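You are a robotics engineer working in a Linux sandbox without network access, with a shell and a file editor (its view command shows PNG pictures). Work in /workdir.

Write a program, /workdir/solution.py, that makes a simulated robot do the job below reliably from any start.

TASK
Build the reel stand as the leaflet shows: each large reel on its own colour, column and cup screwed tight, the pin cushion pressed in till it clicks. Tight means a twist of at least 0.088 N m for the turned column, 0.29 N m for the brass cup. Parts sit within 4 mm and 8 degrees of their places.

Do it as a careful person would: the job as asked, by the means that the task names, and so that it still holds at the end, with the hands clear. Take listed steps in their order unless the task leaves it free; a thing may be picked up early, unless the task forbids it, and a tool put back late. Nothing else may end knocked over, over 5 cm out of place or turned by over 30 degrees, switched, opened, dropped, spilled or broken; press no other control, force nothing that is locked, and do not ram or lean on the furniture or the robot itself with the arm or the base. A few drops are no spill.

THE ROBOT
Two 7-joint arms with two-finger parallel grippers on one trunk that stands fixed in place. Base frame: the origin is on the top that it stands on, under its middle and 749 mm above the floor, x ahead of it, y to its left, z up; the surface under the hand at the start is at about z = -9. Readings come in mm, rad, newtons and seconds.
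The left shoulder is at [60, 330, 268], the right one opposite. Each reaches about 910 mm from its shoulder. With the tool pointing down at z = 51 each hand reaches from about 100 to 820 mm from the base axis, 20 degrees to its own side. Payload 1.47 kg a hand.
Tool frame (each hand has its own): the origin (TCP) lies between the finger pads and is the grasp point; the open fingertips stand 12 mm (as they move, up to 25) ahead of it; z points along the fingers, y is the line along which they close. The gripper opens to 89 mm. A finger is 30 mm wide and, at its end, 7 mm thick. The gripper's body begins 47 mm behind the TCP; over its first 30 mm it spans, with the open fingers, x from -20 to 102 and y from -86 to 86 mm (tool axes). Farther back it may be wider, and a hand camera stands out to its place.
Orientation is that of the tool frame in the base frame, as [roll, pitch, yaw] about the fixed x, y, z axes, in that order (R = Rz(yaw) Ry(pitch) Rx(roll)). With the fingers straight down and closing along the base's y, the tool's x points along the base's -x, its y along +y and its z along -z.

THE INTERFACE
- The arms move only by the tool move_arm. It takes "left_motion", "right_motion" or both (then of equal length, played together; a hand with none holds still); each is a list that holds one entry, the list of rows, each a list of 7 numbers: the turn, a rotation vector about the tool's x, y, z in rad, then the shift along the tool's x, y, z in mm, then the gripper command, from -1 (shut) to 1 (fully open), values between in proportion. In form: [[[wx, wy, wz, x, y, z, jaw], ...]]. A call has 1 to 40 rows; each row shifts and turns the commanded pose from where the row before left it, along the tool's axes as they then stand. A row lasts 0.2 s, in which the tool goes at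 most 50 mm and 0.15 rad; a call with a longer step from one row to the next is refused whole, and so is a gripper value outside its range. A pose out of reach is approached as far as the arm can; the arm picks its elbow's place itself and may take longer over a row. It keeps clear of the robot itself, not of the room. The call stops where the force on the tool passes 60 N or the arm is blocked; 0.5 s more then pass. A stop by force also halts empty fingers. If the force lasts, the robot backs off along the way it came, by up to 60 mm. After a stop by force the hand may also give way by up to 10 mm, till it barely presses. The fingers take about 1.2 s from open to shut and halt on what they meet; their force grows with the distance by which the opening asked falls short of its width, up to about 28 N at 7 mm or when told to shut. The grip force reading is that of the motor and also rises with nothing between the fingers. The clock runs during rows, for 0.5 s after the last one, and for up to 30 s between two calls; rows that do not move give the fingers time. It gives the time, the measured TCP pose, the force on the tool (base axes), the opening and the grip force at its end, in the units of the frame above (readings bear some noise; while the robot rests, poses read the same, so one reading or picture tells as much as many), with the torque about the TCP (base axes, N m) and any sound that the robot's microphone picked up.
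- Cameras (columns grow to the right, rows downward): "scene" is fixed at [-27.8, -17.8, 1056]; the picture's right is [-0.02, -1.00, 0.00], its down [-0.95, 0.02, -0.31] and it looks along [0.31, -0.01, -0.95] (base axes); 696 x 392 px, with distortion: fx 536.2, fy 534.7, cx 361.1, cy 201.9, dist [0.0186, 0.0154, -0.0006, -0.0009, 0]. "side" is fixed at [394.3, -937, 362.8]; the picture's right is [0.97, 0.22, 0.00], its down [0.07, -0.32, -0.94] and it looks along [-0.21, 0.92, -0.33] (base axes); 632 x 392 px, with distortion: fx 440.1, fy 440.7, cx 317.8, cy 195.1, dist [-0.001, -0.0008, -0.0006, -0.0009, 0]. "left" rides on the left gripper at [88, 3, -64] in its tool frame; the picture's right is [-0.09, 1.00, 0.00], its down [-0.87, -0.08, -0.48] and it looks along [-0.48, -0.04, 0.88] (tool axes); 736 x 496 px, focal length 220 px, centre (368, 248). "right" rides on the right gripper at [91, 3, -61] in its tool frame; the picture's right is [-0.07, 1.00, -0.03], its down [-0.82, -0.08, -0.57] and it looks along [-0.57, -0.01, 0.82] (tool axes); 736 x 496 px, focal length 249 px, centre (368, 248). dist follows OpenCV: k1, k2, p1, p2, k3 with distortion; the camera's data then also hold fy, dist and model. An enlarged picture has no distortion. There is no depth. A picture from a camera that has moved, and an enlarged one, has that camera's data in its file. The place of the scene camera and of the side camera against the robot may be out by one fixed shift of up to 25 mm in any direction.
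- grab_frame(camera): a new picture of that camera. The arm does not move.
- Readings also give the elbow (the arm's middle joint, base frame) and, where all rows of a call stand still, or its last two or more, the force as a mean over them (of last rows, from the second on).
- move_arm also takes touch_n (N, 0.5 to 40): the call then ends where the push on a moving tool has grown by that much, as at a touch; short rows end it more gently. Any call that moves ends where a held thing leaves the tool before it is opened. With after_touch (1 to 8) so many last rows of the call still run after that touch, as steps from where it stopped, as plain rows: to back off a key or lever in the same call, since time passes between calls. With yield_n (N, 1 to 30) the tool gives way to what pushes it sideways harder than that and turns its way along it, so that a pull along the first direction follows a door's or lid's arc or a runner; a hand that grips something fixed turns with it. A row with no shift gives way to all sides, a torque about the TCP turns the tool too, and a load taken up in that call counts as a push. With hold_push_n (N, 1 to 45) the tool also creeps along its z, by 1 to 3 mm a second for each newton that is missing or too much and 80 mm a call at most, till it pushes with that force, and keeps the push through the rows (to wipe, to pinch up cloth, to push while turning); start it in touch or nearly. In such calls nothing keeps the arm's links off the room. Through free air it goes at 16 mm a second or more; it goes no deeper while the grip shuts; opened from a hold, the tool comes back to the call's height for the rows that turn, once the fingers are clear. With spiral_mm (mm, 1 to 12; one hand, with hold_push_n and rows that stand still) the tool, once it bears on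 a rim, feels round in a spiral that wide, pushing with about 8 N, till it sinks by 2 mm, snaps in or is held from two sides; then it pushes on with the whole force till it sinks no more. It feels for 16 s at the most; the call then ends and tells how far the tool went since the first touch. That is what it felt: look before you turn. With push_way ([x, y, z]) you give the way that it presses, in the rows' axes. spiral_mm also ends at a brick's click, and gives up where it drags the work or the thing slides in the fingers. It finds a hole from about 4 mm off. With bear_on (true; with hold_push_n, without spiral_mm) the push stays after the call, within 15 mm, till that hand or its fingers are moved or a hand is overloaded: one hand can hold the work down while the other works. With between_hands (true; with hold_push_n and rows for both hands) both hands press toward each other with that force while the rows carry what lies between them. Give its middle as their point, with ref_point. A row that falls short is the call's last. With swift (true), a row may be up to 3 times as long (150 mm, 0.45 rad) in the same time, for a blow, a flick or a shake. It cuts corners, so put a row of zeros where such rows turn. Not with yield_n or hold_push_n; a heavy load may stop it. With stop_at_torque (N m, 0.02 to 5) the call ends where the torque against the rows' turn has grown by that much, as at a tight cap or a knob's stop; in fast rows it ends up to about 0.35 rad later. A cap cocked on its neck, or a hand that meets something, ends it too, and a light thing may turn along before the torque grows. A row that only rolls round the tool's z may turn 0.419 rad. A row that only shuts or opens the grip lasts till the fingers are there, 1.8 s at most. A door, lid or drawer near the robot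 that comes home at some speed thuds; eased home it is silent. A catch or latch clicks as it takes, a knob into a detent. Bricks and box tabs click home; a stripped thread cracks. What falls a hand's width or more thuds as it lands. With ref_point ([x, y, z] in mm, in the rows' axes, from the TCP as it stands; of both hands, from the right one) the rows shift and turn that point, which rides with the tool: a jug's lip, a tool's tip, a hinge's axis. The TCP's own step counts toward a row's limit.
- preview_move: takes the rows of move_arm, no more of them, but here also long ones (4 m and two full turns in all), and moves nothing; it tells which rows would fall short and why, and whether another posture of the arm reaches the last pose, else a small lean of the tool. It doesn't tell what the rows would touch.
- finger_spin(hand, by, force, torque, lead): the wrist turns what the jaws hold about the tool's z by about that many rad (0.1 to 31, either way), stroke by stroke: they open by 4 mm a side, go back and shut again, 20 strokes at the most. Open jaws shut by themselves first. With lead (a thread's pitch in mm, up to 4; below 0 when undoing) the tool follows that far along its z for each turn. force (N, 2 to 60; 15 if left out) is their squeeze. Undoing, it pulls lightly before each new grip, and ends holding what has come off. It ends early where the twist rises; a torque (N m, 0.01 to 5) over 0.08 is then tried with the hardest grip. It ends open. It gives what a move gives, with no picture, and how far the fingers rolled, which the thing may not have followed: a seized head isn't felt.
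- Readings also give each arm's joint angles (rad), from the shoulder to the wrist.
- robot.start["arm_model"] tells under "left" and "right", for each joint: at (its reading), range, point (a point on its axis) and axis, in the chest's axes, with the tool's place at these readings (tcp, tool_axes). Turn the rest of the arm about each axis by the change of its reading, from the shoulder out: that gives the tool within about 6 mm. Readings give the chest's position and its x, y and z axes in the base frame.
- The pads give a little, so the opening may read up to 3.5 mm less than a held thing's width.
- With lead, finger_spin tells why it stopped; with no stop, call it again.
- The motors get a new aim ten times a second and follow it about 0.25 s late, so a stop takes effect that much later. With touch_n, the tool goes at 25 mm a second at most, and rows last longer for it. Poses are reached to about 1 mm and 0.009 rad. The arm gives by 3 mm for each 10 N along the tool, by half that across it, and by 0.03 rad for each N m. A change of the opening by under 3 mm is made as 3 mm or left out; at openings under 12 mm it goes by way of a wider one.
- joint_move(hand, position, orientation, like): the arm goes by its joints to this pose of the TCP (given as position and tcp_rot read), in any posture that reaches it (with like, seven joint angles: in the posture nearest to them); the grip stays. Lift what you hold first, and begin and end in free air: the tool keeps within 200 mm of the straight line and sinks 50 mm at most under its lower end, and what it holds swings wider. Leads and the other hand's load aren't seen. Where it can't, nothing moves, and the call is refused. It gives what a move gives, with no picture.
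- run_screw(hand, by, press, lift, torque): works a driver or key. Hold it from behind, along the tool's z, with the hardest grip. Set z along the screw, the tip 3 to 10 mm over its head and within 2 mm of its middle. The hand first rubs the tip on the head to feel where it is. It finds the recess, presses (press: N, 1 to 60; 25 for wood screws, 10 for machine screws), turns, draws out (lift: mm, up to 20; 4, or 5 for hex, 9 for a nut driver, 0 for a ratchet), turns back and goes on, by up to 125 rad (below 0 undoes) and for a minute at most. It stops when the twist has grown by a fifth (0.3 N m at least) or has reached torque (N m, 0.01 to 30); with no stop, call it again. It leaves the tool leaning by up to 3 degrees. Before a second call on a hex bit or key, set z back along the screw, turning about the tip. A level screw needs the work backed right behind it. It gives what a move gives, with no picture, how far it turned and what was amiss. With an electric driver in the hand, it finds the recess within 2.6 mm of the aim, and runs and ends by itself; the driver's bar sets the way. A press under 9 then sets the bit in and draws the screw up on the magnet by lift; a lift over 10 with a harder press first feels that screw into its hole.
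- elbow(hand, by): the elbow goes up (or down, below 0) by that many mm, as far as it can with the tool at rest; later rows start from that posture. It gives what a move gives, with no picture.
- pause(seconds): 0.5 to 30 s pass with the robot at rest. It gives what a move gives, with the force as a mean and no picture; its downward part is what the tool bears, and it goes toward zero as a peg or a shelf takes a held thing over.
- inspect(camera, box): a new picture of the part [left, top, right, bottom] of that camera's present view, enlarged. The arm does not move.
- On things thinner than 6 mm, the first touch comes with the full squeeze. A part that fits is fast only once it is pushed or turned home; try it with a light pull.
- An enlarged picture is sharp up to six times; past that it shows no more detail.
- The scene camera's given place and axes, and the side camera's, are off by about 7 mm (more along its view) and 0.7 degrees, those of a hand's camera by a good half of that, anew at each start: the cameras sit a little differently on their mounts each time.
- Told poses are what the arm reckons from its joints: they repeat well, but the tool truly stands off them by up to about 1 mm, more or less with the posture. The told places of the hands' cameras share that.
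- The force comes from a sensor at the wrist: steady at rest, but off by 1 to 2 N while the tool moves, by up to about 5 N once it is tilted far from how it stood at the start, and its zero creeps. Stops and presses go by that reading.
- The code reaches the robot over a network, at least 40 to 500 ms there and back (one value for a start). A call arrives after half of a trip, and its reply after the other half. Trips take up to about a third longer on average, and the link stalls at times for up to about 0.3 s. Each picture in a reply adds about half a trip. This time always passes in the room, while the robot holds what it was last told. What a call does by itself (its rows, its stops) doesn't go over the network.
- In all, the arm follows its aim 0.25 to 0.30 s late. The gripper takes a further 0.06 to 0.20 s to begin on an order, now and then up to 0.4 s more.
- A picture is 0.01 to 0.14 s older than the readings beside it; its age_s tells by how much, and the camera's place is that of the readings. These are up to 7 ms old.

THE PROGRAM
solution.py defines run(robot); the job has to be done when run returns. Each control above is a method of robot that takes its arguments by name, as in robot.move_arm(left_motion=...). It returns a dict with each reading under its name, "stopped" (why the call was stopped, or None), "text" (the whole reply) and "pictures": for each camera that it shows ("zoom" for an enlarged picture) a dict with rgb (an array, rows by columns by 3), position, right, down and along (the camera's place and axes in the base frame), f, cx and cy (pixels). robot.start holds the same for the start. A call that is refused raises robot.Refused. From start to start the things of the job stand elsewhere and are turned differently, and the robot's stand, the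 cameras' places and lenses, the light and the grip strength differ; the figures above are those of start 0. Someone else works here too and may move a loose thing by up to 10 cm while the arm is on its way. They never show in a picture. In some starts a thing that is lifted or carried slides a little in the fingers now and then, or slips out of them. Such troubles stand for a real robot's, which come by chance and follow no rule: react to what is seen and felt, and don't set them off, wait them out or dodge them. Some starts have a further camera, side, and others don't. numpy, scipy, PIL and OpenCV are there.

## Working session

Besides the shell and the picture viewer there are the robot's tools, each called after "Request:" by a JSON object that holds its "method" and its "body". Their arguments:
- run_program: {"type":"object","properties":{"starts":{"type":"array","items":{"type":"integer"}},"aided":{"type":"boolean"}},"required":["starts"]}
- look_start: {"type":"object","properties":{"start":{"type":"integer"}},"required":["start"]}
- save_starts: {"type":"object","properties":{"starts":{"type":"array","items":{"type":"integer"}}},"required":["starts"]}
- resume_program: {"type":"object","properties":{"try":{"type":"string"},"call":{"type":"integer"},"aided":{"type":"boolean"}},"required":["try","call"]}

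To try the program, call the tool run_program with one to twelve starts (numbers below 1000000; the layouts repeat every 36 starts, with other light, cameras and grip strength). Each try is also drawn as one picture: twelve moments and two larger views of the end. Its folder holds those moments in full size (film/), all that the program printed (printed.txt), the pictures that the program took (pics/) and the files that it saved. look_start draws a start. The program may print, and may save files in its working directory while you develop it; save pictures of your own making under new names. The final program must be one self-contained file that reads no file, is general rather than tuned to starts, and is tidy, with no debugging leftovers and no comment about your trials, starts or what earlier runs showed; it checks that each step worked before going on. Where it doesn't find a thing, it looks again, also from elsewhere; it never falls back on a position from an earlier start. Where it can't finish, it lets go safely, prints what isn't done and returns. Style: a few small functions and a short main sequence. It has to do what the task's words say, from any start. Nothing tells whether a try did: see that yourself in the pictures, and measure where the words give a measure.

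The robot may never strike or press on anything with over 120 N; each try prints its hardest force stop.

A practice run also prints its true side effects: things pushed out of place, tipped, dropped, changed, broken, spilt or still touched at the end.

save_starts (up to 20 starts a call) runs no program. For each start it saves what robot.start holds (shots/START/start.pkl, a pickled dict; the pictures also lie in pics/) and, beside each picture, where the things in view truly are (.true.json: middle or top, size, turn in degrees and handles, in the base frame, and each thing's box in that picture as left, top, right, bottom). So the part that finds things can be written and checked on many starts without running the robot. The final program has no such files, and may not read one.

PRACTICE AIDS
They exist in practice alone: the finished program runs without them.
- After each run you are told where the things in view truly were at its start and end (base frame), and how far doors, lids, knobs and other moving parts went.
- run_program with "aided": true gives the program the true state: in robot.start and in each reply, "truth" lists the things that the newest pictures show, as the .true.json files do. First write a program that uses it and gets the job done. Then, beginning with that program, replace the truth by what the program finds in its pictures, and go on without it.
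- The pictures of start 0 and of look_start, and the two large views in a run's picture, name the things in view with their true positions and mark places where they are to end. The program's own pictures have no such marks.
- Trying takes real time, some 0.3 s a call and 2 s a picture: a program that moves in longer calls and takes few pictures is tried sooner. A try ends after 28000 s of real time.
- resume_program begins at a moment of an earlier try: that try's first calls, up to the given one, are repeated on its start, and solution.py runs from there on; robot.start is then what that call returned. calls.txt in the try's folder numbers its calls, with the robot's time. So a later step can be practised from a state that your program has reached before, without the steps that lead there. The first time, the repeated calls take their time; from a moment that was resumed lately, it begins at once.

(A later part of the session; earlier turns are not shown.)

View /tmp/m1.png

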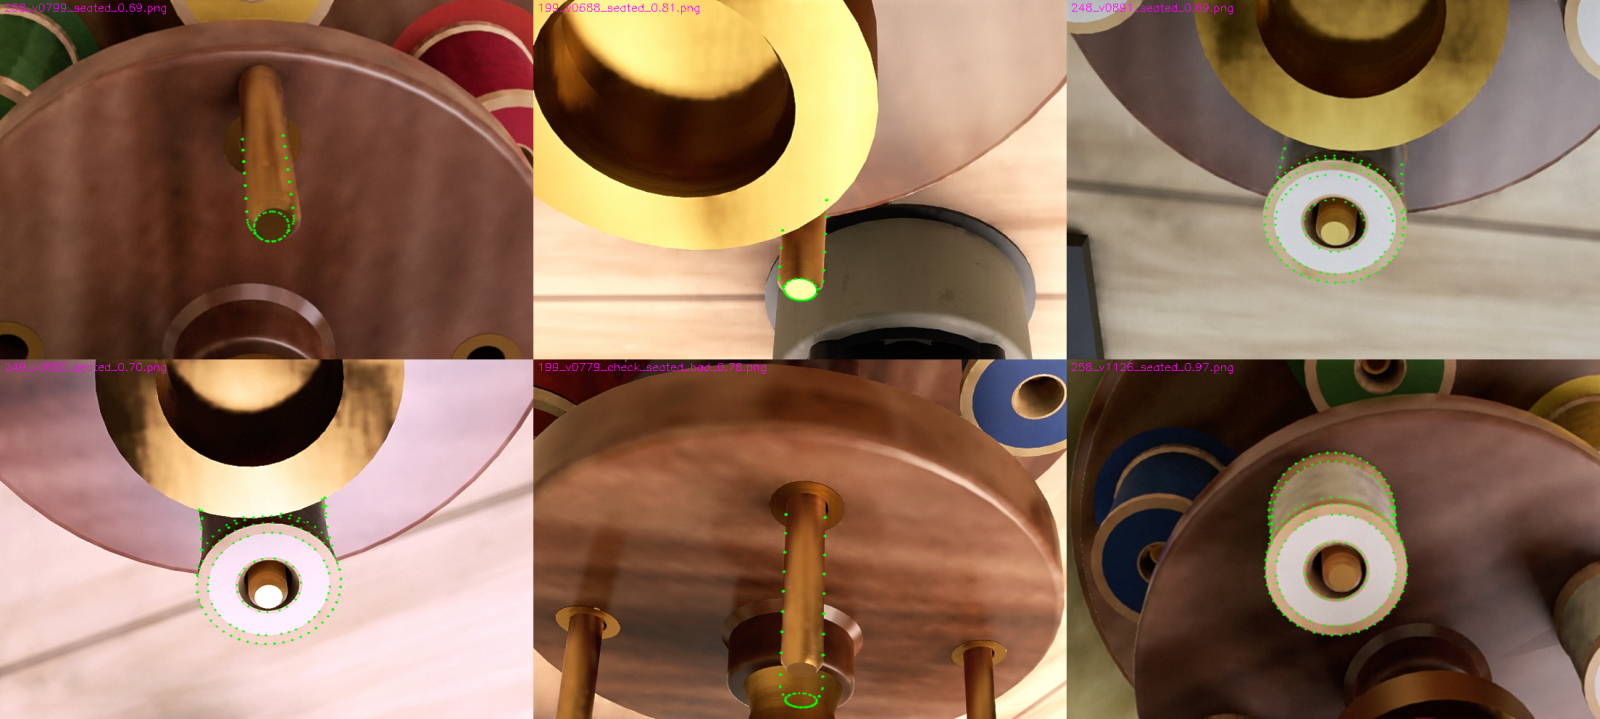

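```bash
cd /workdir; wc -l src/*.py; cat src/a_head.py src/b_shapes.py src/c_vision.py
```

```text
   89 src/a_head.py
  129 src/b_shapes.py
  199 src/c_vision.py
  169 src/d_arm.py
  234 src/e_bench.py
  215 src/f_find.py
  231 src/g_handle.py
  147 src/h_job.py
 1413 total
"""Builds the reel stand with two arms, guided by the hand cameras and the wrist sensors.

Lengths are in mm, angles in rad; a pose is a 4 x 4 matrix in the base frame.
"""
from contextlib import suppress
from copy import copy
from dataclasses import dataclass, replace
from itertools import product

import cv2
import numpy as np
from numpy import pi
from numpy.linalg import inv, norm
from scipy.optimize import least_squares, linear_sum_assignment
from scipy.spatial.distance import cdist
from scipy.spatial.transform import Rotation


class Failed(Exception):
    """A step did not work out."""


class OutOfReach(Failed):
    """A move cannot be made; nothing has been disturbed."""


# ---------------------------------------------------------------- poses

def shift(x=0.0, y=0.0, z=0.0):
    pose = np.eye(4)
    pose[:3, 3] = x, y, z
    return pose


def turn(x=0.0, y=0.0, z=0.0):
    pose = np.eye(4)
    pose[:3, :3] = Rotation.from_rotvec([x, y, z]).as_matrix()
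    return pose


def nudge(six):
    return shift(*six[:3]) @ turn(*six[3:])


def pivoted(pose, pivot, change):
    return pivot @ change @ inv(pivot) @ pose


def pointing(at, heading, tilt=0.0):
    """The tool pointing down, with its camera looking along the heading; a tilt raises the camera."""
    return shift(*at) @ turn(z=heading) @ turn(y=pi + tilt)


def place(pose):
    return pose[:3, 3]


def rotvec(pose):
    return Rotation.from_matrix(pose[:3, :3]).as_rotvec()


def apply(pose, points):
    return np.asarray(points) @ pose[:3, :3].T + place(pose)


def unit(vectors):
    return vectors / (norm(vectors, axis=-1, keepdims=True) + 1e-9)


def wrap(angle):
    return (angle + pi) % (2 * pi) - pi


def bearing(vector):
    return np.arctan2(vector[1], vector[0])


def around(count, span=2 * pi):
    return np.arange(count) * span / count


def circle(count, radius=1.0):
    angles = around(count)
    return radius * np.c_[np.cos(angles), np.sin(angles), 0 * angles]


def box(xs, ys, zs, step):
    return np.array(list(product(*(np.linspace(a, b, int((b - a) / step) + 2) for a, b in (xs, ys, zs)))))


# ---------------------------------------------------------------- shapes

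@dataclass
class Shape:
    """Turned bodies, further visible edges, and discs (x, y, z, radius) that fill the volume."""
    bodies: tuple = ()
    edges: tuple = ()
    discs: tuple = ()

    def __add__(self, other):
        return Shape(self.bodies + other.bodies, self.edges + other.edges, self.discs + other.discs)

    def moved(self, to=(0, 0, 0), scale=1.0):
        return Shape(tuple((at * scale + to, profile * scale) for at, profile in self.bodies),
                     tuple(edge * scale + to for edge in self.edges),
                     tuple(np.multiply(disc, scale) + [*to, 0] for disc in self.discs))

    def posts(self, pose):
        """Upright cylinders (x, y, top, radius) that cover the shape at this pose."""
        discs = np.array(self.discs, float)
        posts = np.c_[apply(pose, discs[:, :3]), discs[:, 3]]
        posts[:, 2] += discs[:, 3] * norm(pose[:2, 2])
        return posts

    def rims(self, margin=0):
        return np.vstack([circle(12, radius + margin) + [x, y, z] for x, y, z, radius in self.discs])


def subdivide(corners, step=4):
    corners = np.array(corners, float)
    runs = [np.linspace(a, b, int(norm(b - a) / step) + 1, endpoint=False)
            for a, b in zip(corners, corners[1:])]
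    return np.vstack(runs + [corners[-1]])


def turned(*profile):
    """A body of revolution, given as (radius, height) from the foot up."""
    closed = np.vstack([(0, profile[0][1]), subdivide(profile), (0, profile[-1][1])])
    return Shape(bodies=((np.zeros(3), closed),), discs=tuple((0, 0, z, r) for r, z in subdivide(profile, 10)))


def line(*corners):
    points = subdivide(corners)
    return Shape(edges=(np.stack([points[:-1], points[1:]], 1),))


def rings(height, *radii):
    return sum((line(*(circle(48, r) + [0, 0, height])[np.arange(-1, 48)]) for r in radii), Shape())


def copies(shape, places):
    return sum((shape.moved(at) for at in places), Shape())


def surface(profile):
    return profile[:, :1, None] * circle(48) + profile[:, 1:, None] * [0, 0, 1]


def silhouette(profile, eye):
    """The edges of a turned body's mesh that lie between faces toward and away from the eye."""
    mesh = surface(profile)
    beside = np.roll(mesh, 1, 1)
    facing = (np.cross(mesh[1:] - beside[:-1], beside[1:] - mesh[:-1]) * (eye - mesh[1:])).sum(-1) > 0
    along = np.stack([mesh[:-1], mesh[1:]], 2)[facing != np.roll(facing, -1, 1)]
    across = np.stack([mesh, beside], 2)[1:-1][facing[1:] != facing[:-1]]
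    return np.vstack([along, across])


def hidden(shape, points, eye):
    """Tests each line of sight where it crosses a body's sections, and where it comes nearest to its axis."""
    rays, covered = unit(eye - points), np.zeros(len(points), bool)
    for at, profile in shape.bodies:
        starts, (radii, heights) = points - at, profile.T
        lengths = (heights - starts[:, 2:]) / (rays[:, 2:] + 1e-9)
        crossings = starts[:, None, :2] + lengths[..., None] * rays[:, None, :2]
        covered |= ((lengths > 0.7) & (norm(crossings, axis=2) < radii - 0.25)).any(1)
        nearest = -(starts * rays)[:, :2].sum(1) / (1 + 1e-9 - rays[:, 2] ** 2)
        x, y, z = (starts + np.maximum(nearest, 1)[:, None] * rays).T
        covered |= np.hypot(x, y) < np.interp(z, heights, radii, 0, 0) - 0.25
    return covered


def outline(shape, pose, eye, count):
    """Points and tangents, spread over the edges of the shape that are seen from the eye."""
    eye = apply(inv(pose), eye)
    edges = np.vstack([*shape.edges, *(silhouette(profile, eye - at) + at for at, profile in shape.bodies)])
    edges = edges[~hidden(shape, edges.mean(1), eye)]
    lengths = np.cumsum(np.minimum(norm(edges[:, 1] - edges[:, 0], axis=1), 4))
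    edges = apply(pose, edges[np.searchsorted(lengths, around(count, lengths[-1]))])
    return edges.mean(1), unit(edges[:, 1] - edges[:, 0])


def reel(radius, height, label, bore):
    thread = 0.95 * radius
    return (turned((radius, 0), (radius, 3.5), (thread, 3.5), (thread, height - 3.5),
                   (radius, height - 3.5), (radius, height))
            + rings(0, radius, label, bore) + rings(3.5, thread)
            + rings(height, radius, label, bore) + rings(height - 3.5, thread))


SPOTS = circle(5, 60) + [0, 0, 18]
HOLES = circle(4, 44) + [0, 0, 15]
SLOTS = np.array([[x, 0, 5] for x in (-54, -18, 18, 54)])
BASE = (turned((90, 0), (90, 16), (88, 18))
        + copies(rings(0.3, 22.5) + turned((3.5, 0), (3.5, 34), (2.4, 36)), SPOTS))
COLUMN = (turned((15, 0), (15, 16), (11.5, 25), (12.3, 46), (11.8, 54), (10.3, 63), (15, 68), (15, 72),
                 (3.8, 72), (3.8, 108), (2.5, 110)) + rings(0, 15, 4) + rings(72, 15))
LARGE = reel(17, 44, 14.45, 5.9)
SMALL = reel(12.5, 30, 10.6, 5.55)
TIER = (turned((61, 0), (61, 13.5), (59.5, 15), (14, 15), (14, 27), (13, 28)) + rings(28, 4.35)
        + copies(rings(0, 3.7, 6.8), HOLES))
CUP = turned((11, 0), (11, 2), (8.8, 10), (11, 19), (22, 19), (22, 30)) + rings(30, 22, 13.3) + rings(0, 11, 4)
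PIN = turned((2.5, 0), (3.4, 2.4), (3.4, 41.6), (2.5, 44)) + rings(0, 2.5) + rings(44, 2.5)
CUSHION = (turned((12.5, 0), (12.5, 8), (19, 9), (21.5, 14), (21.3, 20.5), (18, 26), (13, 29), (5, 30))
           + rings(0, 12.5))
BLOCK = (copies(turned((20, 0), (20, 20)), [(x, 0, 0) for x in range(-50, 51, 10)])
         + Shape(discs=tuple((x, y, 20, 8) for x in (-64, 64) for y in (-14, 14))))
FULL_BLOCK = (line((-70, -20, 20), (70, -20, 20), (70, 20, 20), (-70, 20, 20), (-70, -20, 20))
              + copies(turned((3.4, 15), (3.4, 41.6), (2.5, 44)), SLOTS))
LEAFLET = (line((100, -208, 173), (0, -208, 2), (0, 208, 2), (100, 208, 173))
           + line((47, -200, 82), (47, 200, 82)) + line((4, 0, 9), (47, 0, 82))
           + copies(line((47, 0, 82), (100, 0, 173)), [(0, y, 0) for y in (-100, 0, 100)])
           + Shape(discs=tuple((x, y, 2, 22) for x in range(20, 171, 30) for y in range(-189, 190, 27))))
ROBOT_FEET = (turned((57, 0), (57, 55), (38, 60), (38, 150))
              + copies(turned((64, 0), (64, 12), (50, 25), (50, 330)) + Shape(discs=((0, 0, 330, 70),))
                       + Shape(discs=tuple((x, y, 0, 20) for x in range(-60, 61, 20) for y in (-45, 0, 45))),
                       [(60, 330, 0), (60, -330, 0)]))


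# ---------------------------------------------------------------- seeing

class View:
    """A hand camera's picture. `mount` is that camera's correction, shared by all its views."""

    def __init__(self, picture, mount):
        self.image = np.log(picture["rgb"].astype(np.float32) + 15)
        self.size = complex(*self.image.shape[1::-1])
        self.focal, self.centre = picture["f"], complex(picture["cx"] - 0.5, picture["cy"] - 0.5)
        self.told = shift(*picture["position"])
        self.told[:3, :3] = np.transpose([picture[axis] for axis in ("right", "down", "along")])
        self.mount, self.fields = mount, {}
        self.hand, self.screens = [], []  # shapes with their poses, which may hide what is looked for

    @property
    def pose(self):
        return self.told @ self.mount

    def project(self, points):
        """Pixels as complex numbers, column + 1j * row."""
        x, y, z = np.moveaxis(apply(inv(self.pose), points), -1, 0)
        return self.centre + self.focal * (x + 1j * y) / np.maximum(z, 1)

    def border(self, pixels):
        rest = self.size - 1 - 1j - pixels
        return np.minimum(np.minimum(pixels.real, pixels.imag), np.minimum(rest.real, rest.imag))

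    def colours(self, pixels, blur=0.7):
        return cv2.remap(cv2.GaussianBlur(self.image, (0, 0), blur), np.float32(pixels.real),
                         np.float32(pixels.imag), cv2.INTER_CUBIC, borderMode=cv2.BORDER_REPLICATE)

    def edges(self, shrink):
        if shrink not in self.fields:
            self.fields[shrink] = edge_field(cv2.resize(self.image, None, None, shrink, shrink, cv2.INTER_AREA))
        return self.fields[shrink]

    def outline(self, shape, pose, count):
        eye = place(self.pose)
        points, tangents = outline(shape, pose, eye, count)
        seen = self.border(self.project(points)) > 3
        for screen, at in self.hand + self.screens:
            seen &= ~hidden(screen, apply(inv(at), points), apply(inv(at), eye))
        return points[seen], tangents[seen]


def edge_field(image):
    """Sharp edges as complex numbers of twice their normal's angle; soft shading is left out."""
    dx, dy = np.gradient(cv2.GaussianBlur(image, (0, 0), 0.5), axis=(0, 1))
    slopes = ((dx + 1j * dy) ** 2).sum(2)
    steep = np.sqrt(abs(slopes))
    sharp = np.maximum(steep - 0.85 * cv2.GaussianBlur(steep, (0, 0), 2.5), 0)
    return slopes / (abs(slopes) + 1e-9) * sharp / (sharp + 0.04)


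class Chart:
    """The directions of the edges in some views, laid out on level planes over a part of the table.

    Edges that earlier views show as well count for less.
    """

    def __init__(self, views, low, high, step, earlier=()):
        self.views, self.earlier, self.step, self.planes = views, earlier, step, {}
        self.cells = np.moveaxis(np.mgrid[low[0]:high[0]:step, low[1]:high[1]:step], 0, -1)
        self.shape = self.cells.shape[:2]
        self.spare = self.shape[1] * int(180 / step)

    def covered(self, posts):
        mask = np.zeros(self.shape, np.uint8)
        for x, y, _, radius in np.rint((posts - [*self.cells[0, 0], 0, 0]) / self.step).astype(int).tolist():
            cv2.circle(mask, (y, x), radius, 1, -1)
        return mask > 0

    def blend(self, views, z):
        points, total, weights = np.insert(self.cells, 2, z, axis=2), 0, 0.01
        for view in views:
            pixels, rays = view.project(points), place(view.pose) - points
            weight = np.clip(view.border(pixels) / 8, 0, 1) * unit(rays)[..., 2] ** 6
            image = view.colours(pixels, 0.4 * self.step * view.focal / max(rays[0, 0, 2], 50))
            total += weight * edge_field(image)
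            weights += weight
        return total / weights

    def plane(self, z):
        if z not in self.planes:
            field = np.pad(np.ravel(self.blend(self.views, z) - 0.4 * self.blend(self.earlier, z)), self.spare)
            self.planes[z] = np.float32([field.real, field.imag])
        return self.planes[z]

    def match(self, points, tangents):
        """For each cell, how well the edges agree with an outline that is shifted there."""
        wanted = -np.exp(2j * bearing(tangents.T))
        wanted -= 0.8 * wanted.mean()  # grain that runs all one way earns little
        score = np.zeros(self.shape, np.float32).ravel()
        for (x, y, z), way in zip(np.rint(points / [self.step, self.step, 3]).astype(int), wanted / abs(wanted).sum()):
            first = self.spare + x * self.shape[1] + y
            score += np.float32([way.real, way.imag]) @ self.plane(3 * z)[:, first:first + score.size]
        return score.reshape(self.shape)


def nearest_edges(view, points, tangents, reach):
    """Searches across an outline for edges: their pixels, the normals (in mm a pixel), their strengths."""
    pixels = view.project(points)
    along = view.project(points + 0.1 * tangents) - pixels
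    along /= abs(along) + 1e-12
    per_mm = view.focal / apply(inv(view.pose), points)[:, 2].mean()
    half = int(2 * reach * per_mm) + 6
    steps = np.arange(-half, half + 1) / 2
    lines = pixels[:, None] + 1j * along[:, None] * steps
    left, right = (view.colours(lines + side * along[:, None], 1.2) for side in (-1, 1))
    across = norm((left + right)[:, 4:] - (left + right)[:, :-4], axis=2) / 2
    strength = across / (across + 0.06 + norm(left - right, axis=2)[:, 2:-2])
    peaks = (across[:, 1:-1] >= across[:, 2:]) & (across[:, 1:-1] >= across[:, :-2])
    strength, steps = strength[:, 1:-1] * peaks, steps[3:-3]
    strength *= 1 - 0.4 * (steps / steps[0]) ** 2
    return pixels + 1j * along * steps[strength.argmax(1)], 1j * along / per_mm, strength.max(1)


def fit(view, shape, guess, pivot, slack, reach=1.5):
    """Draws a shape onto the picture's edges. Gives its pose and the share of its outline that is there.

    `slack` tells how far the pose may differ from the guess along and about the pivot's axes.
    """
    def posed(change):
        return pivoted(guess, pivot, nudge(change * slack))

    def misses(change):
        offsets = view.project(apply(posed(change), points)) - pixels
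        return np.r_[np.arctan(3 * (offsets * normals.conj()).real / width) * strength, change]

    best = np.zeros(6)
    for width in np.geomspace(reach, 0.5, 5):
        points, tangents = view.outline(shape, posed(best), 300)
        if len(points) < 20:
            return guess, 0.0
        pixels, normals, strength = nearest_edges(view, points, tangents, width)
        points = apply(inv(posed(best)), points)
        best = least_squares(misses, best, method="lm", max_nfev=100).x
    return posed(best), np.sum(strength > 0.4) / (len(strength) + 10)


def sweep(view, shape, guess, pivot, spans):
    """Of a grid of poses around the guess, the one whose outline agrees best with the picture."""
    points, tangents = view.outline(shape, guess, 160)
    if len(points) < 10:
        return guess
    shrink = np.clip(round(norm(place(view.pose) - place(pivot)) / view.focal / 0.7, 1), 0.2, 1)
    field = view.edges(shrink)
    wanted = np.exp(2j * np.angle(view.project(points + 0.1 * tangents) - view.project(points)))
    wanted -= 0.5 * wanted.mean()
    points = apply(inv(pivot), points)
    steps = np.repeat([1.0, 1.5 / norm(points, axis=1).max()], 3)
    grids = [step * np.arange(-int(span / step), int(span / step) + 1) for span, step in zip(spans, steps)]
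    shifts, results = np.array(list(product(*grids[:3]))), []
    for angles in product(*grids[3:]):
        pixels = (view.project(apply(pivot, apply(turn(*angles), points) + shifts[:, None])) + 0.5 + 0.5j) * shrink
        cells = np.ravel_multi_index((pixels.imag.astype(int), pixels.real.astype(int)), field.shape, "clip")
        scores = (field.take(cells) * wanted).real.mean(1)
        results.append((scores.max() - 0.02 * norm(angles), *shifts[scores.argmax()], *angles))
    return pivoted(guess, pivot, nudge(max(results)[1:]))


def search(chart, shape, rests, allowed=True, count=1):
    """The best few places on a chart for a shape in one of its resting poses, as (score, pose)."""
    best = np.zeros(chart.shape, np.float32)
    which = np.zeros(best.shape, int)
    for index, rest in enumerate(rests):
        points, tangents = outline(shape, rest, (0.1, 0, 3000), 120)
        level = abs(tangents[:, 2]) < 0.9
        score = chart.match(points[level], tangents[level]) * allowed
        which[score > best] = index
        best = np.maximum(best, score)
    found = []
    for _ in range(count):
        cell = np.unravel_index(best.argmax(), best.shape)
        found.append((best[cell], shift(*chart.cells[cell]) @ rests[which[cell]]))
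        best[norm(chart.cells - chart.cells[cell], axis=2) < 18] = 0
    return found


def search_sizes(chart, shape, rests, scales, allowed=True):
    """The best place for a shape of unknown size, as (score, pose, scale)."""
    return max(((*search(chart, shape.moved(scale=scale), rests, allowed)[0], scale) for scale in scales),
               key=lambda found: found[0])


def facing(views, point):
    """The few views that show a point best."""
    showing = [view for view in views if view.border(view.project(point)) > 15]
    return sorted(showing, key=lambda view: norm(place(view.pose) - point))[:3]


def hue(views, points):
    """Red and blue against green at some points, with each picture's colour cast taken out."""
    colours = [np.median(view.colours(view.project(points[None]))[0], 0) - np.median(view.image, (0, 1))
               for view in facing(views, points.mean(0))]
    red, green, blue = np.mean(colours, 0)
    return np.array([red - green, blue - green])
```

```bash
cd /workdir; cat src/d_arm.py src/e_bench.py
```

```text
# ---------------------------------------------------------------- arms

TIP = 24.5  # how far the fingertips stand ahead of the tool point
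PLAY = 10  # by how much open fingers are wider than what they take
HOVER = shift(z=70)


class Link:
    """Passes calls on to the robot, and keeps its newest readings and all that it has told."""

    def __init__(self, robot):
        self.robot, self.readings, self.told = robot, dict(robot.start), []

    def __call__(self, control, **arguments):
        try:
            reply = getattr(self.robot, control)(**arguments)
        except self.robot.Refused as refusal:
            raise OutOfReach(f"{control} was refused: {refusal}") from None
        self.readings.update(reply)
        self.told.append(reply["text"])
        return reply


class Arm:
    def __init__(self, link, name):
        self.link, self.name, self.side = link, name, 1 if name == "left" else -1
        self.model = {key: np.array(value, float) for key, value in link.readings["arm_model"][name].items()}
        self.chest = np.array(link.readings["chest position"])
        self.gap, self.mount = self.read("opening"), np.eye(4)
        self.camera = View(link("grab_frame", camera=name)["pictures"][name], self.mount)
        self.lens = inv(self.pose) @ self.camera.told
        shoulder = (1.8, 0.1, -1.7) if name == "left" else (0, 0, 0)  # with its housing away from the other arm
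        self.rest = np.array([*shoulder, 1.1, 0, 2.35, 0])
        self.load = self.hold = None  # the part in the fingers, and its pose in the tool frame

    def read(self, name):
        return np.array(self.link.readings[f"{self.name}_{name}"], float)

    @property
    def pose(self):
        return nudge([*self.read("position"), *Rotation.from_euler("xyz", self.read("tcp_rot")).as_rotvec()])

    def outward(self, point):
        return bearing(point[:2] - self.model["point"][0, :2])

    def distance(self, points):
        return norm(points[..., :2] - self.model["point"][0, :2], axis=-1)

    def roll_left(self):
        """How far the wrist can still roll on about the tool's z."""
        return 2.8 - self.read("joint angles")[6] * self.model["axis"][6] @ self.model["tool_axes"][2]

    def chain(self, joints):
        """The tool's pose, and a point and the axis of each joint, at these joint angles."""
        model, pose, points, axes = self.model, shift(*self.chest), [], []
        turns = Rotation.from_rotvec(model["axis"] * (joints - model["at"])[:, None]).as_matrix()
        for point, axis, rotation in zip(model["point"], model["axis"], turns):
            points.append(apply(pose, point))
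            axes.append(pose[:3, :3] @ axis)
            pose[:3, :3] = pose[:3, :3] @ rotation
            pose[:3, 3] = points[-1] - pose[:3, :3] @ point
        pose[:3] = np.c_[pose[:3, :3] @ model["tool_axes"].T, apply(pose, model["tcp"])]
        return pose, np.array(points), np.array(axes)

    def converge(self, joints, goal, still):
        """Moves the joint angles, all but one, till the tool is at the goal. Tells whether it got there."""
        for _ in range(25):
            pose, points, axes = self.chain(joints)
            error = np.r_[place(goal) - place(pose), 300 * rotvec(goal @ inv(pose))]
            if norm(error) < 0.3:
                return True
            rates = np.c_[np.cross(axes, place(pose) - points), 300 * axes].T * (np.arange(7) != still)
            step = rates.T @ np.linalg.solve(rates @ rates.T + 25 * np.eye(6), error)
            joints += step / max(1, 2 * abs(step).max())
        return False

    def solve(self, goal):
        """Joint angles for a pose, with the elbow up and every joint off its limits; else None."""
        sense, outward = self.model["axis"][0, 2], self.outward(apply(goal, [0, 0, -200]))
        joints = np.array([sense * outward, 0, 0, 2.2, 0, 0.8, -sense * wrap(bearing(goal[:, 0]) - outward)])
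        if not self.converge(joints, goal, 2):
            return None
        swivel = np.clip(joints[0] + 0.25, 0, 1) * np.clip(max(1 - 4 * joints[1], 3 * joints[0] - 3.5), 0, 1)
        joints[[0, 2]] += -swivel, swivel  # keeps the elbow off a wall at the side, and off the camera's mast
        reached, (low, high) = self.converge(joints, goal, 0), self.model["range"].T
        joints[6] = wrap(joints[6])
        return joints if reached and min(*(joints - low), *(high - joints)) > 0.08 else None

    def limbs(self, joints):
        """Centres of balls, of some 55 mm radius, along the arm from the shoulder to the gripper."""
        pose, points, axes = self.chain(joints)
        housings = [points[joint] + aside * axes[joint] + share * (points[joint + 1] - points[joint])
                    for joint, aside in ((1, -65), (1, 15), (3, -25), (3, 70)) for share in (0, 0.45)]
        return np.vstack([housings, subdivide([*points, apply(pose, [0, 0, -60])], 60)])

    def hull(self, gap):
        """Points on the hand, in the tool frame."""
        half = gap / 2
        finger = np.vstack([box((-15, 15), (half, half + 7), (11, TIP), 7),
                            box((-15, 15), (half, half + 13), (-20, 11), 9),
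                            box((-17, 17), (half, half + 20), (-32, -20), 12),
                            box((-17, 17), (0, half + 35), (-47, -32), 16),
                            box((-25, 25), (0, half + 46), (-130, -47), 18)])
        camera = apply(self.lens, box((-16, 16), (-16, 16), (-32, 2), 12))
        return np.vstack([finger, finger * [1, -1, 1], camera, box((-56, -30), (-17, 17), (-125, -85), 18)])

    def play(self, rows, **options):
        """Runs rows of (turn, shift). Tells whether a touch or twist that was asked for ended them."""
        rows = [[*map(float, row), float(np.clip(self.gap / 44.5 - 1, -1, 1))] for row in rows]
        for first in range(0, len(rows), 40):
            reply = self.link("move_arm", **{f"{self.name}_motion": [rows[first:first + 40]]}, **options)
            stop = reply["stopped"]
            if stop and (not options or "left the tool" in stop):
                raise Failed(stop)
            if stop:
                return True
        return False

    def move(self, goal, step=35.0, **options):
        """Goes straight to a pose, by so many mm a row at most."""
        change = inv(self.pose) @ goal
        spin = rotvec(change)
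        count = int(max(norm(place(change)) / step, norm(spin) / 0.13)) + 1
        return self.play([np.r_[spin, apply(turn(*(-spin * row / count)), place(change))] / count
                          for row in range(count)], **options)

    def preview(self, goal):
        change = inv(self.pose) @ goal
        row = np.r_[rotvec(change), place(change), 0].tolist()
        if "fall short" in self.link("preview_move", **{f"{self.name}_motion": [[row]]})["text"]:
            raise OutOfReach("the arm would fall short")

    def swing(self, joints):
        """Goes to a posture by the joints; close to the other arm, where that is refused, by rows."""
        goal = self.chain(joints)[0]
        angles = Rotation.from_matrix(goal[:3, :3]).as_euler("xyz")
        try:
            stop = self.link("joint_move", hand=self.name, position=place(goal).tolist(),
                             orientation=angles.tolist(), like=joints.tolist())["stopped"]
            if stop:
                raise Failed(stop)
        except OutOfReach:
            for step in subdivide([self.read("joint angles"), joints], 0.4)[1:]:
                self.preview(self.chain(step)[0])
                self.move(self.chain(step)[0])

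    def grip(self, gap):
        self.gap = gap
        self.play(np.zeros((1, 6)))

    def press(self, force, rows=6, spin=0.0, **options):
        """Pushes straight down, rolling by `spin` in each row."""
        return self.play([[0, 0, spin, 0, 0, 0]] * rows, hold_push_n=force,
                         push_way=(-self.pose[2, :3]).tolist(), **options)

    def look(self, shape, pose, margin, past_load=True):
        """An enlarged view of where a shape is expected."""
        self.camera.told = self.pose @ self.lens
        pixels, size = self.camera.project(apply(pose, shape.rims(margin))), self.camera.size
        across, down = np.clip(pixels.real, 0, size.real), np.clip(pixels.imag, 0, size.imag)
        corners = [int(edge) for edge in (across.min(), down.min(), across.max(), down.max())]
        view = View(self.link("inspect", camera=self.name, box=corners)["pictures"]["zoom"], self.mount)
        pads = [(x, side * (self.read("opening") / 2 + 6), 0) for x in (-10, -3, 3, 10) for side in (-1, 1)]
        view.hand.append((copies(turned((6.5, -45), (6.5, TIP)), pads), self.pose))
        if self.load and past_load:
            view.hand.append((self.load.shape, self.pose @ self.hold))
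        return view



# ---------------------------------------------------------------- the bench

@dataclass(eq=False)
class Thing:
    name: str
    shape: Shape
    host: str = None  # what it goes on
    seat: tuple = (0, 0, 0)  # where its foot belongs on the stand
    waist: float = 0  # the height on it down to which the fingers go
    depth: float = 0  # how far it sinks onto its host
    proud: float = 0  # how much of that is left for screwing or pressing
    tilts: tuple = (0,)  # the ways it can come to rest
    pose: np.ndarray = None
    lay: np.ndarray = None  # its pose before it was lifted
    marks: Shape = None  # what to look for, where that is not its shape

    @property
    def looks(self):
        return self.marks or self.shape

    @property
    def height(self):
        return self.shape.rims()[:, 2].max()

    def width(self, low, high):
        profile = subdivide(self.shape.bodies[0][1], 1)
        return 2 * profile[(profile[:, 1] > low) & (profile[:, 1] < high), 0].max()

    @property
    def middle(self):
        return self.middle_at(self.pose)

    def middle_at(self, pose):
        return apply(pose, [0, 0, self.height / 2])


DECKS = {"base": 18, "tier": 105, "block": 20}  # the heights of flat tops


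def parts_list():
    """The parts in the leaflet's order."""
    rows = [("column", COLUMN, "base", [(0, 0, 18)], (57, 13, 4), (pi / 2, 0)),
            ("large reel", LARGE, "base", SPOTS, (20, 36, 0), (0, pi / 2)),
            ("tier", TIER, "base", [(0, 0, 90)], (17.5, 38, 0), (0, 0.2, 0.4)),
            ("cup", CUP, "tier", [(0, 0, 118)], (15, 10, 4), (0, 1.05, pi / 2, pi)),
            ("pin", PIN, "tier", HOLES + [0, 0, 78], (22, 12, 0), (0, pi / 2)),
            ("small reel", SMALL, "tier", HOLES + [0, 0, 90], (14, 32, 0), (0, pi / 2)),
            ("cushion", CUSHION, "cup", [(0, 0, 140)], (11, 8, 1.5), (0, 0.95, pi / 2, pi))]
    return [Thing(name, shape, host, seat, *sizes, tilts)
            for name, shape, host, seats, sizes, tilts in rows for seat in seats]


class Bench:
    """The arms, and what is known of the things in front of them."""

    def __init__(self, robot):
        self.link = Link(robot)
        self.arms = [Arm(self.link, name) for name in ("left", "right")]
        self.base, self.block = Thing("base", BASE), Thing("block", BLOCK)
        self.leaflet, self.feet = Thing("leaflet", LEAFLET), Thing("robot", ROBOT_FEET, pose=np.eye(4))
        self.scale, self.built, self.loose = 1.0, [self.base], parts_list()
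        self.sized, self.surveys, self.first_views = False, 0, []
        self.misses, self.tried = [], []  # for the part at hand: where it was not to be had, and poses already tried

    @property
    def table(self):
        return self.base.pose[2, 3]

    @property
    def deck(self):
        return [thing for thing in self.built if thing.name in DECKS][-1]

    @property
    def crown(self):
        """The shape of the top deck with all that stands on it, in the base's frame."""
        return sum((thing.shape.moved(thing.seat) for thing in self.built[self.built.index(self.deck):]), Shape())

    def resize(self):
        """Gives the things the size that the base was found to have."""
        for thing in (self.base, self.block, *self.loose):
            thing.shape, thing.seat = thing.shape.moved(scale=self.scale), np.multiply(thing.seat, self.scale)
            thing.waist, thing.depth = thing.waist * self.scale, thing.depth * self.scale
        self.block.marks, self.sized = FULL_BLOCK.moved(scale=self.scale), True

    def things(self, skip=()):
        return [thing for thing in (self.feet, self.leaflet, self.block, *self.built, *self.loose)
                if thing.pose is not None and thing not in skip]

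    def other(self, arm):
        return self.arms[arm is self.arms[0]]

    def host(self, part):
        return next(thing for thing in self.built if thing.name == part.host)

    def seat(self, part):
        return self.base.pose @ shift(*part.seat)

    def in_place(self, part, pose, slack):
        """Whether a part at this pose is on its seat; the tier must also have a hole over the red spot."""
        error = inv(self.seat(part)) @ pose
        return norm(place(error)) < slack and (part.name != "tier" or abs(wrap(4 * bearing(error[:, 0]))) < 0.3)

    def set_stand(self, thing, pose):
        """Puts the stand where one of its parts was seen."""
        for each in self.built:
            each.pose = pose @ shift(*np.subtract(each.seat, thing.seat))

    def tick_off(self):
        """Counts the next part as built. Pins show how the tier is turned once its holes are covered."""
        part = self.loose.pop(0)
        self.built.append(part)
        part.pose, host = self.seat(part), self.host(part)
        if part.name == "pin":
            host.marks = host.looks + part.shape.moved(part.seat - host.seat)

    def missed(self, point):
        return sum(norm(point - miss) < 12 for miss in self.misses)

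    def screens(self, point, but):
        return [(thing.shape, thing.pose) for thing in self.things([but]) if norm(thing.middle - point) < 120]

    def posts(self, skip=()):
        return np.vstack([thing.shape.posts(thing.pose) for thing in self.things(skip)])

    def clearance(self, points, skip=()):
        """Each point's distance from the nearest thing or from the wall behind the leaflet, up to 80 mm."""
        room, posts = np.full(len(points), 80.0), self.posts(skip)
        outside = posts[:, :3] - np.clip(posts[:, :3], points.min(0), points.max(0) + [0, 0, np.inf])
        for x, y, top, radius in posts[norm(outside, axis=1) < posts[:, 3] + 80]:
            aside = np.hypot(points[:, 0] - x, points[:, 1] - y) - radius
            room = np.minimum(room, np.maximum(aside, points[:, 2] - top))
        if self.leaflet.pose is not None:
            x, y, z = apply(inv(self.leaflet.pose), points).T
            sheet = np.max([0.5 * z - 0.87 * x - 4, abs(y) - 215, z - 290], 0)
            wall = 195 - 0.1 * abs(y) - x
            room = np.min([room, sheet, wall], 0)
        return room


# ---------------------------------------------------------------- getting about

ROOM = 450  # how far aside the arms may go freely; beyond that there may be a wall


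def stations(start, end):
    """Joint angles on a way that changes the posture only over the table, and not with the shoulder tucked in."""
    def ahead(joints):
        swivel = 0.25 if joints[2] < -0.2 - abs(joints[1]) else joints[2]
        return np.r_[np.clip(joints[0] + joints[2], -0.12, 1.15) - swivel, joints[1], swivel, joints[3:]]

    first, last = ahead(start), ahead(end)
    return [start, *np.linspace(first, last, int(abs((last - first)[[0, 2]].sum())) + 2), end]


def headroom(bench, arm, start, end, goal):
    """How near the hand and its load come to anything, up to 20 mm, on a way to the goal by two raised poses."""
    now = arm.read("joint angles")
    ends = [arm.solve(start) if start[2, 3] > arm.pose[2, 3] else now, arm.solve(end), arm.solve(goal)]
    if any(joints is None for joints in ends):
        return -np.inf
    way = subdivide(stations(*ends[:2]), 0.15)
    spreads = [abs(arm.limbs(joints)[:, 1]).max() + 55 for joints in (now, ends[2], *way)]
    if max(spreads) > max(ROOM, *spreads[:2]) + 20:
        return -np.inf
    hand = arm.hull(arm.read("opening"))
    if arm.load:
        hand = np.vstack([hand, apply(arm.hold, arm.load.shape.rims())])
    return min(20, *(bench.clearance(apply(arm.chain(joints)[0], hand), [arm.load]).min() for joints in way))


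def glide(bench, arm, goal):
    """Takes the hand to a pose by the lowest way that is clear."""
    best = (0, None, None)
    for floor in (0, 160, 200, 240, 300, 400):
        ends = [shift(z=max(0, floor - pose[2, 3])) @ pose for pose in (arm.pose, goal)]
        best = max(best, (headroom(bench, arm, *ends, goal), *ends), key=lambda way: way[0])
        if best[0] >= 20:
            break
    room, start, end = best
    if room <= 0:
        raise OutOfReach("the hand has no clear way")
    if start[2, 3] > arm.pose[2, 3] + 1:
        arm.move(start)
    for joints in stations(arm.read("joint angles"), arm.solve(end)):
        if abs(joints - arm.read("joint angles")).max() > 0.05:
            arm.swing(joints)
    arm.move(goal)


def park(bench, arm):
    home = arm.chain(arm.rest)[0]
    if norm(place(arm.pose) - place(home)) > 10:
        glide(bench, arm, home)
        arm.swing(arm.rest)


def travel(bench, arm, goal):
    park(bench, bench.other(arm))
    glide(bench, arm, goal)


def hover(bench, options, what):
    """Brings a hand over the easiest (effort, arm, pose, ...) that the robot can do. Gives that choice."""
    for cost, arm, tool, *more in sorted(options, key=lambda option: option[0]):
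        if cost < np.inf:
            with suppress(OutOfReach):
                travel(bench, arm, HOVER @ tool)
                arm.preview(tool)
                bench.tried.append(tool)
                return arm, tool, *more
    raise OutOfReach(f"no hand can get at {what}")


def effort(bench, arm, tool, gap, part=None):
    """How awkward a pose is for an arm: infinite where it is out of reach or would hit something."""
    hand = apply(tool, arm.hull(gap))
    if hand[:, 2].min() < bench.table + 0.3 or tool[2, 2] > -0.5:
        return np.inf
    room = bench.clearance(hand, [part]).min()
    if room < 0.5 or (joints := arm.solve(tool)) is None or (raised := arm.solve(HOVER @ tool)) is None:
        return np.inf
    other = bench.other(arm)
    limbs, parked = np.vstack([arm.limbs(raised), arm.limbs(joints)]), other.limbs(other.rest)
    apart = min(cdist(limbs, parked).min() - 115, cdist(hand, parked).min() - 55)
    spread = max(abs(hand[:, 1]).max(), abs(limbs[:, 1]).max() + 55)
    beyond = max(0, spread - max(abs(tool[1, 3]) + 50, ROOM))
    risky = spread > max(ROOM + 50, arm.side * bench.base.pose[1, 3] + 570)
    if apart < 1 or risky or bench.clearance(limbs[-6:-1], [part]).min() < 45:
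        return np.inf
    again = sum(norm(place(old) - place(tool)) < 30 and norm(rotvec(inv(old) @ tool)) < 0.3 for old in bench.tried)
    stretch = max(0, arm.distance(place(tool)) - 560)
    return 5 * again + 12 / room + 60 / apart + 0.1 * joints[6] ** 2 + 0.1 * beyond + 0.06 * stretch
```

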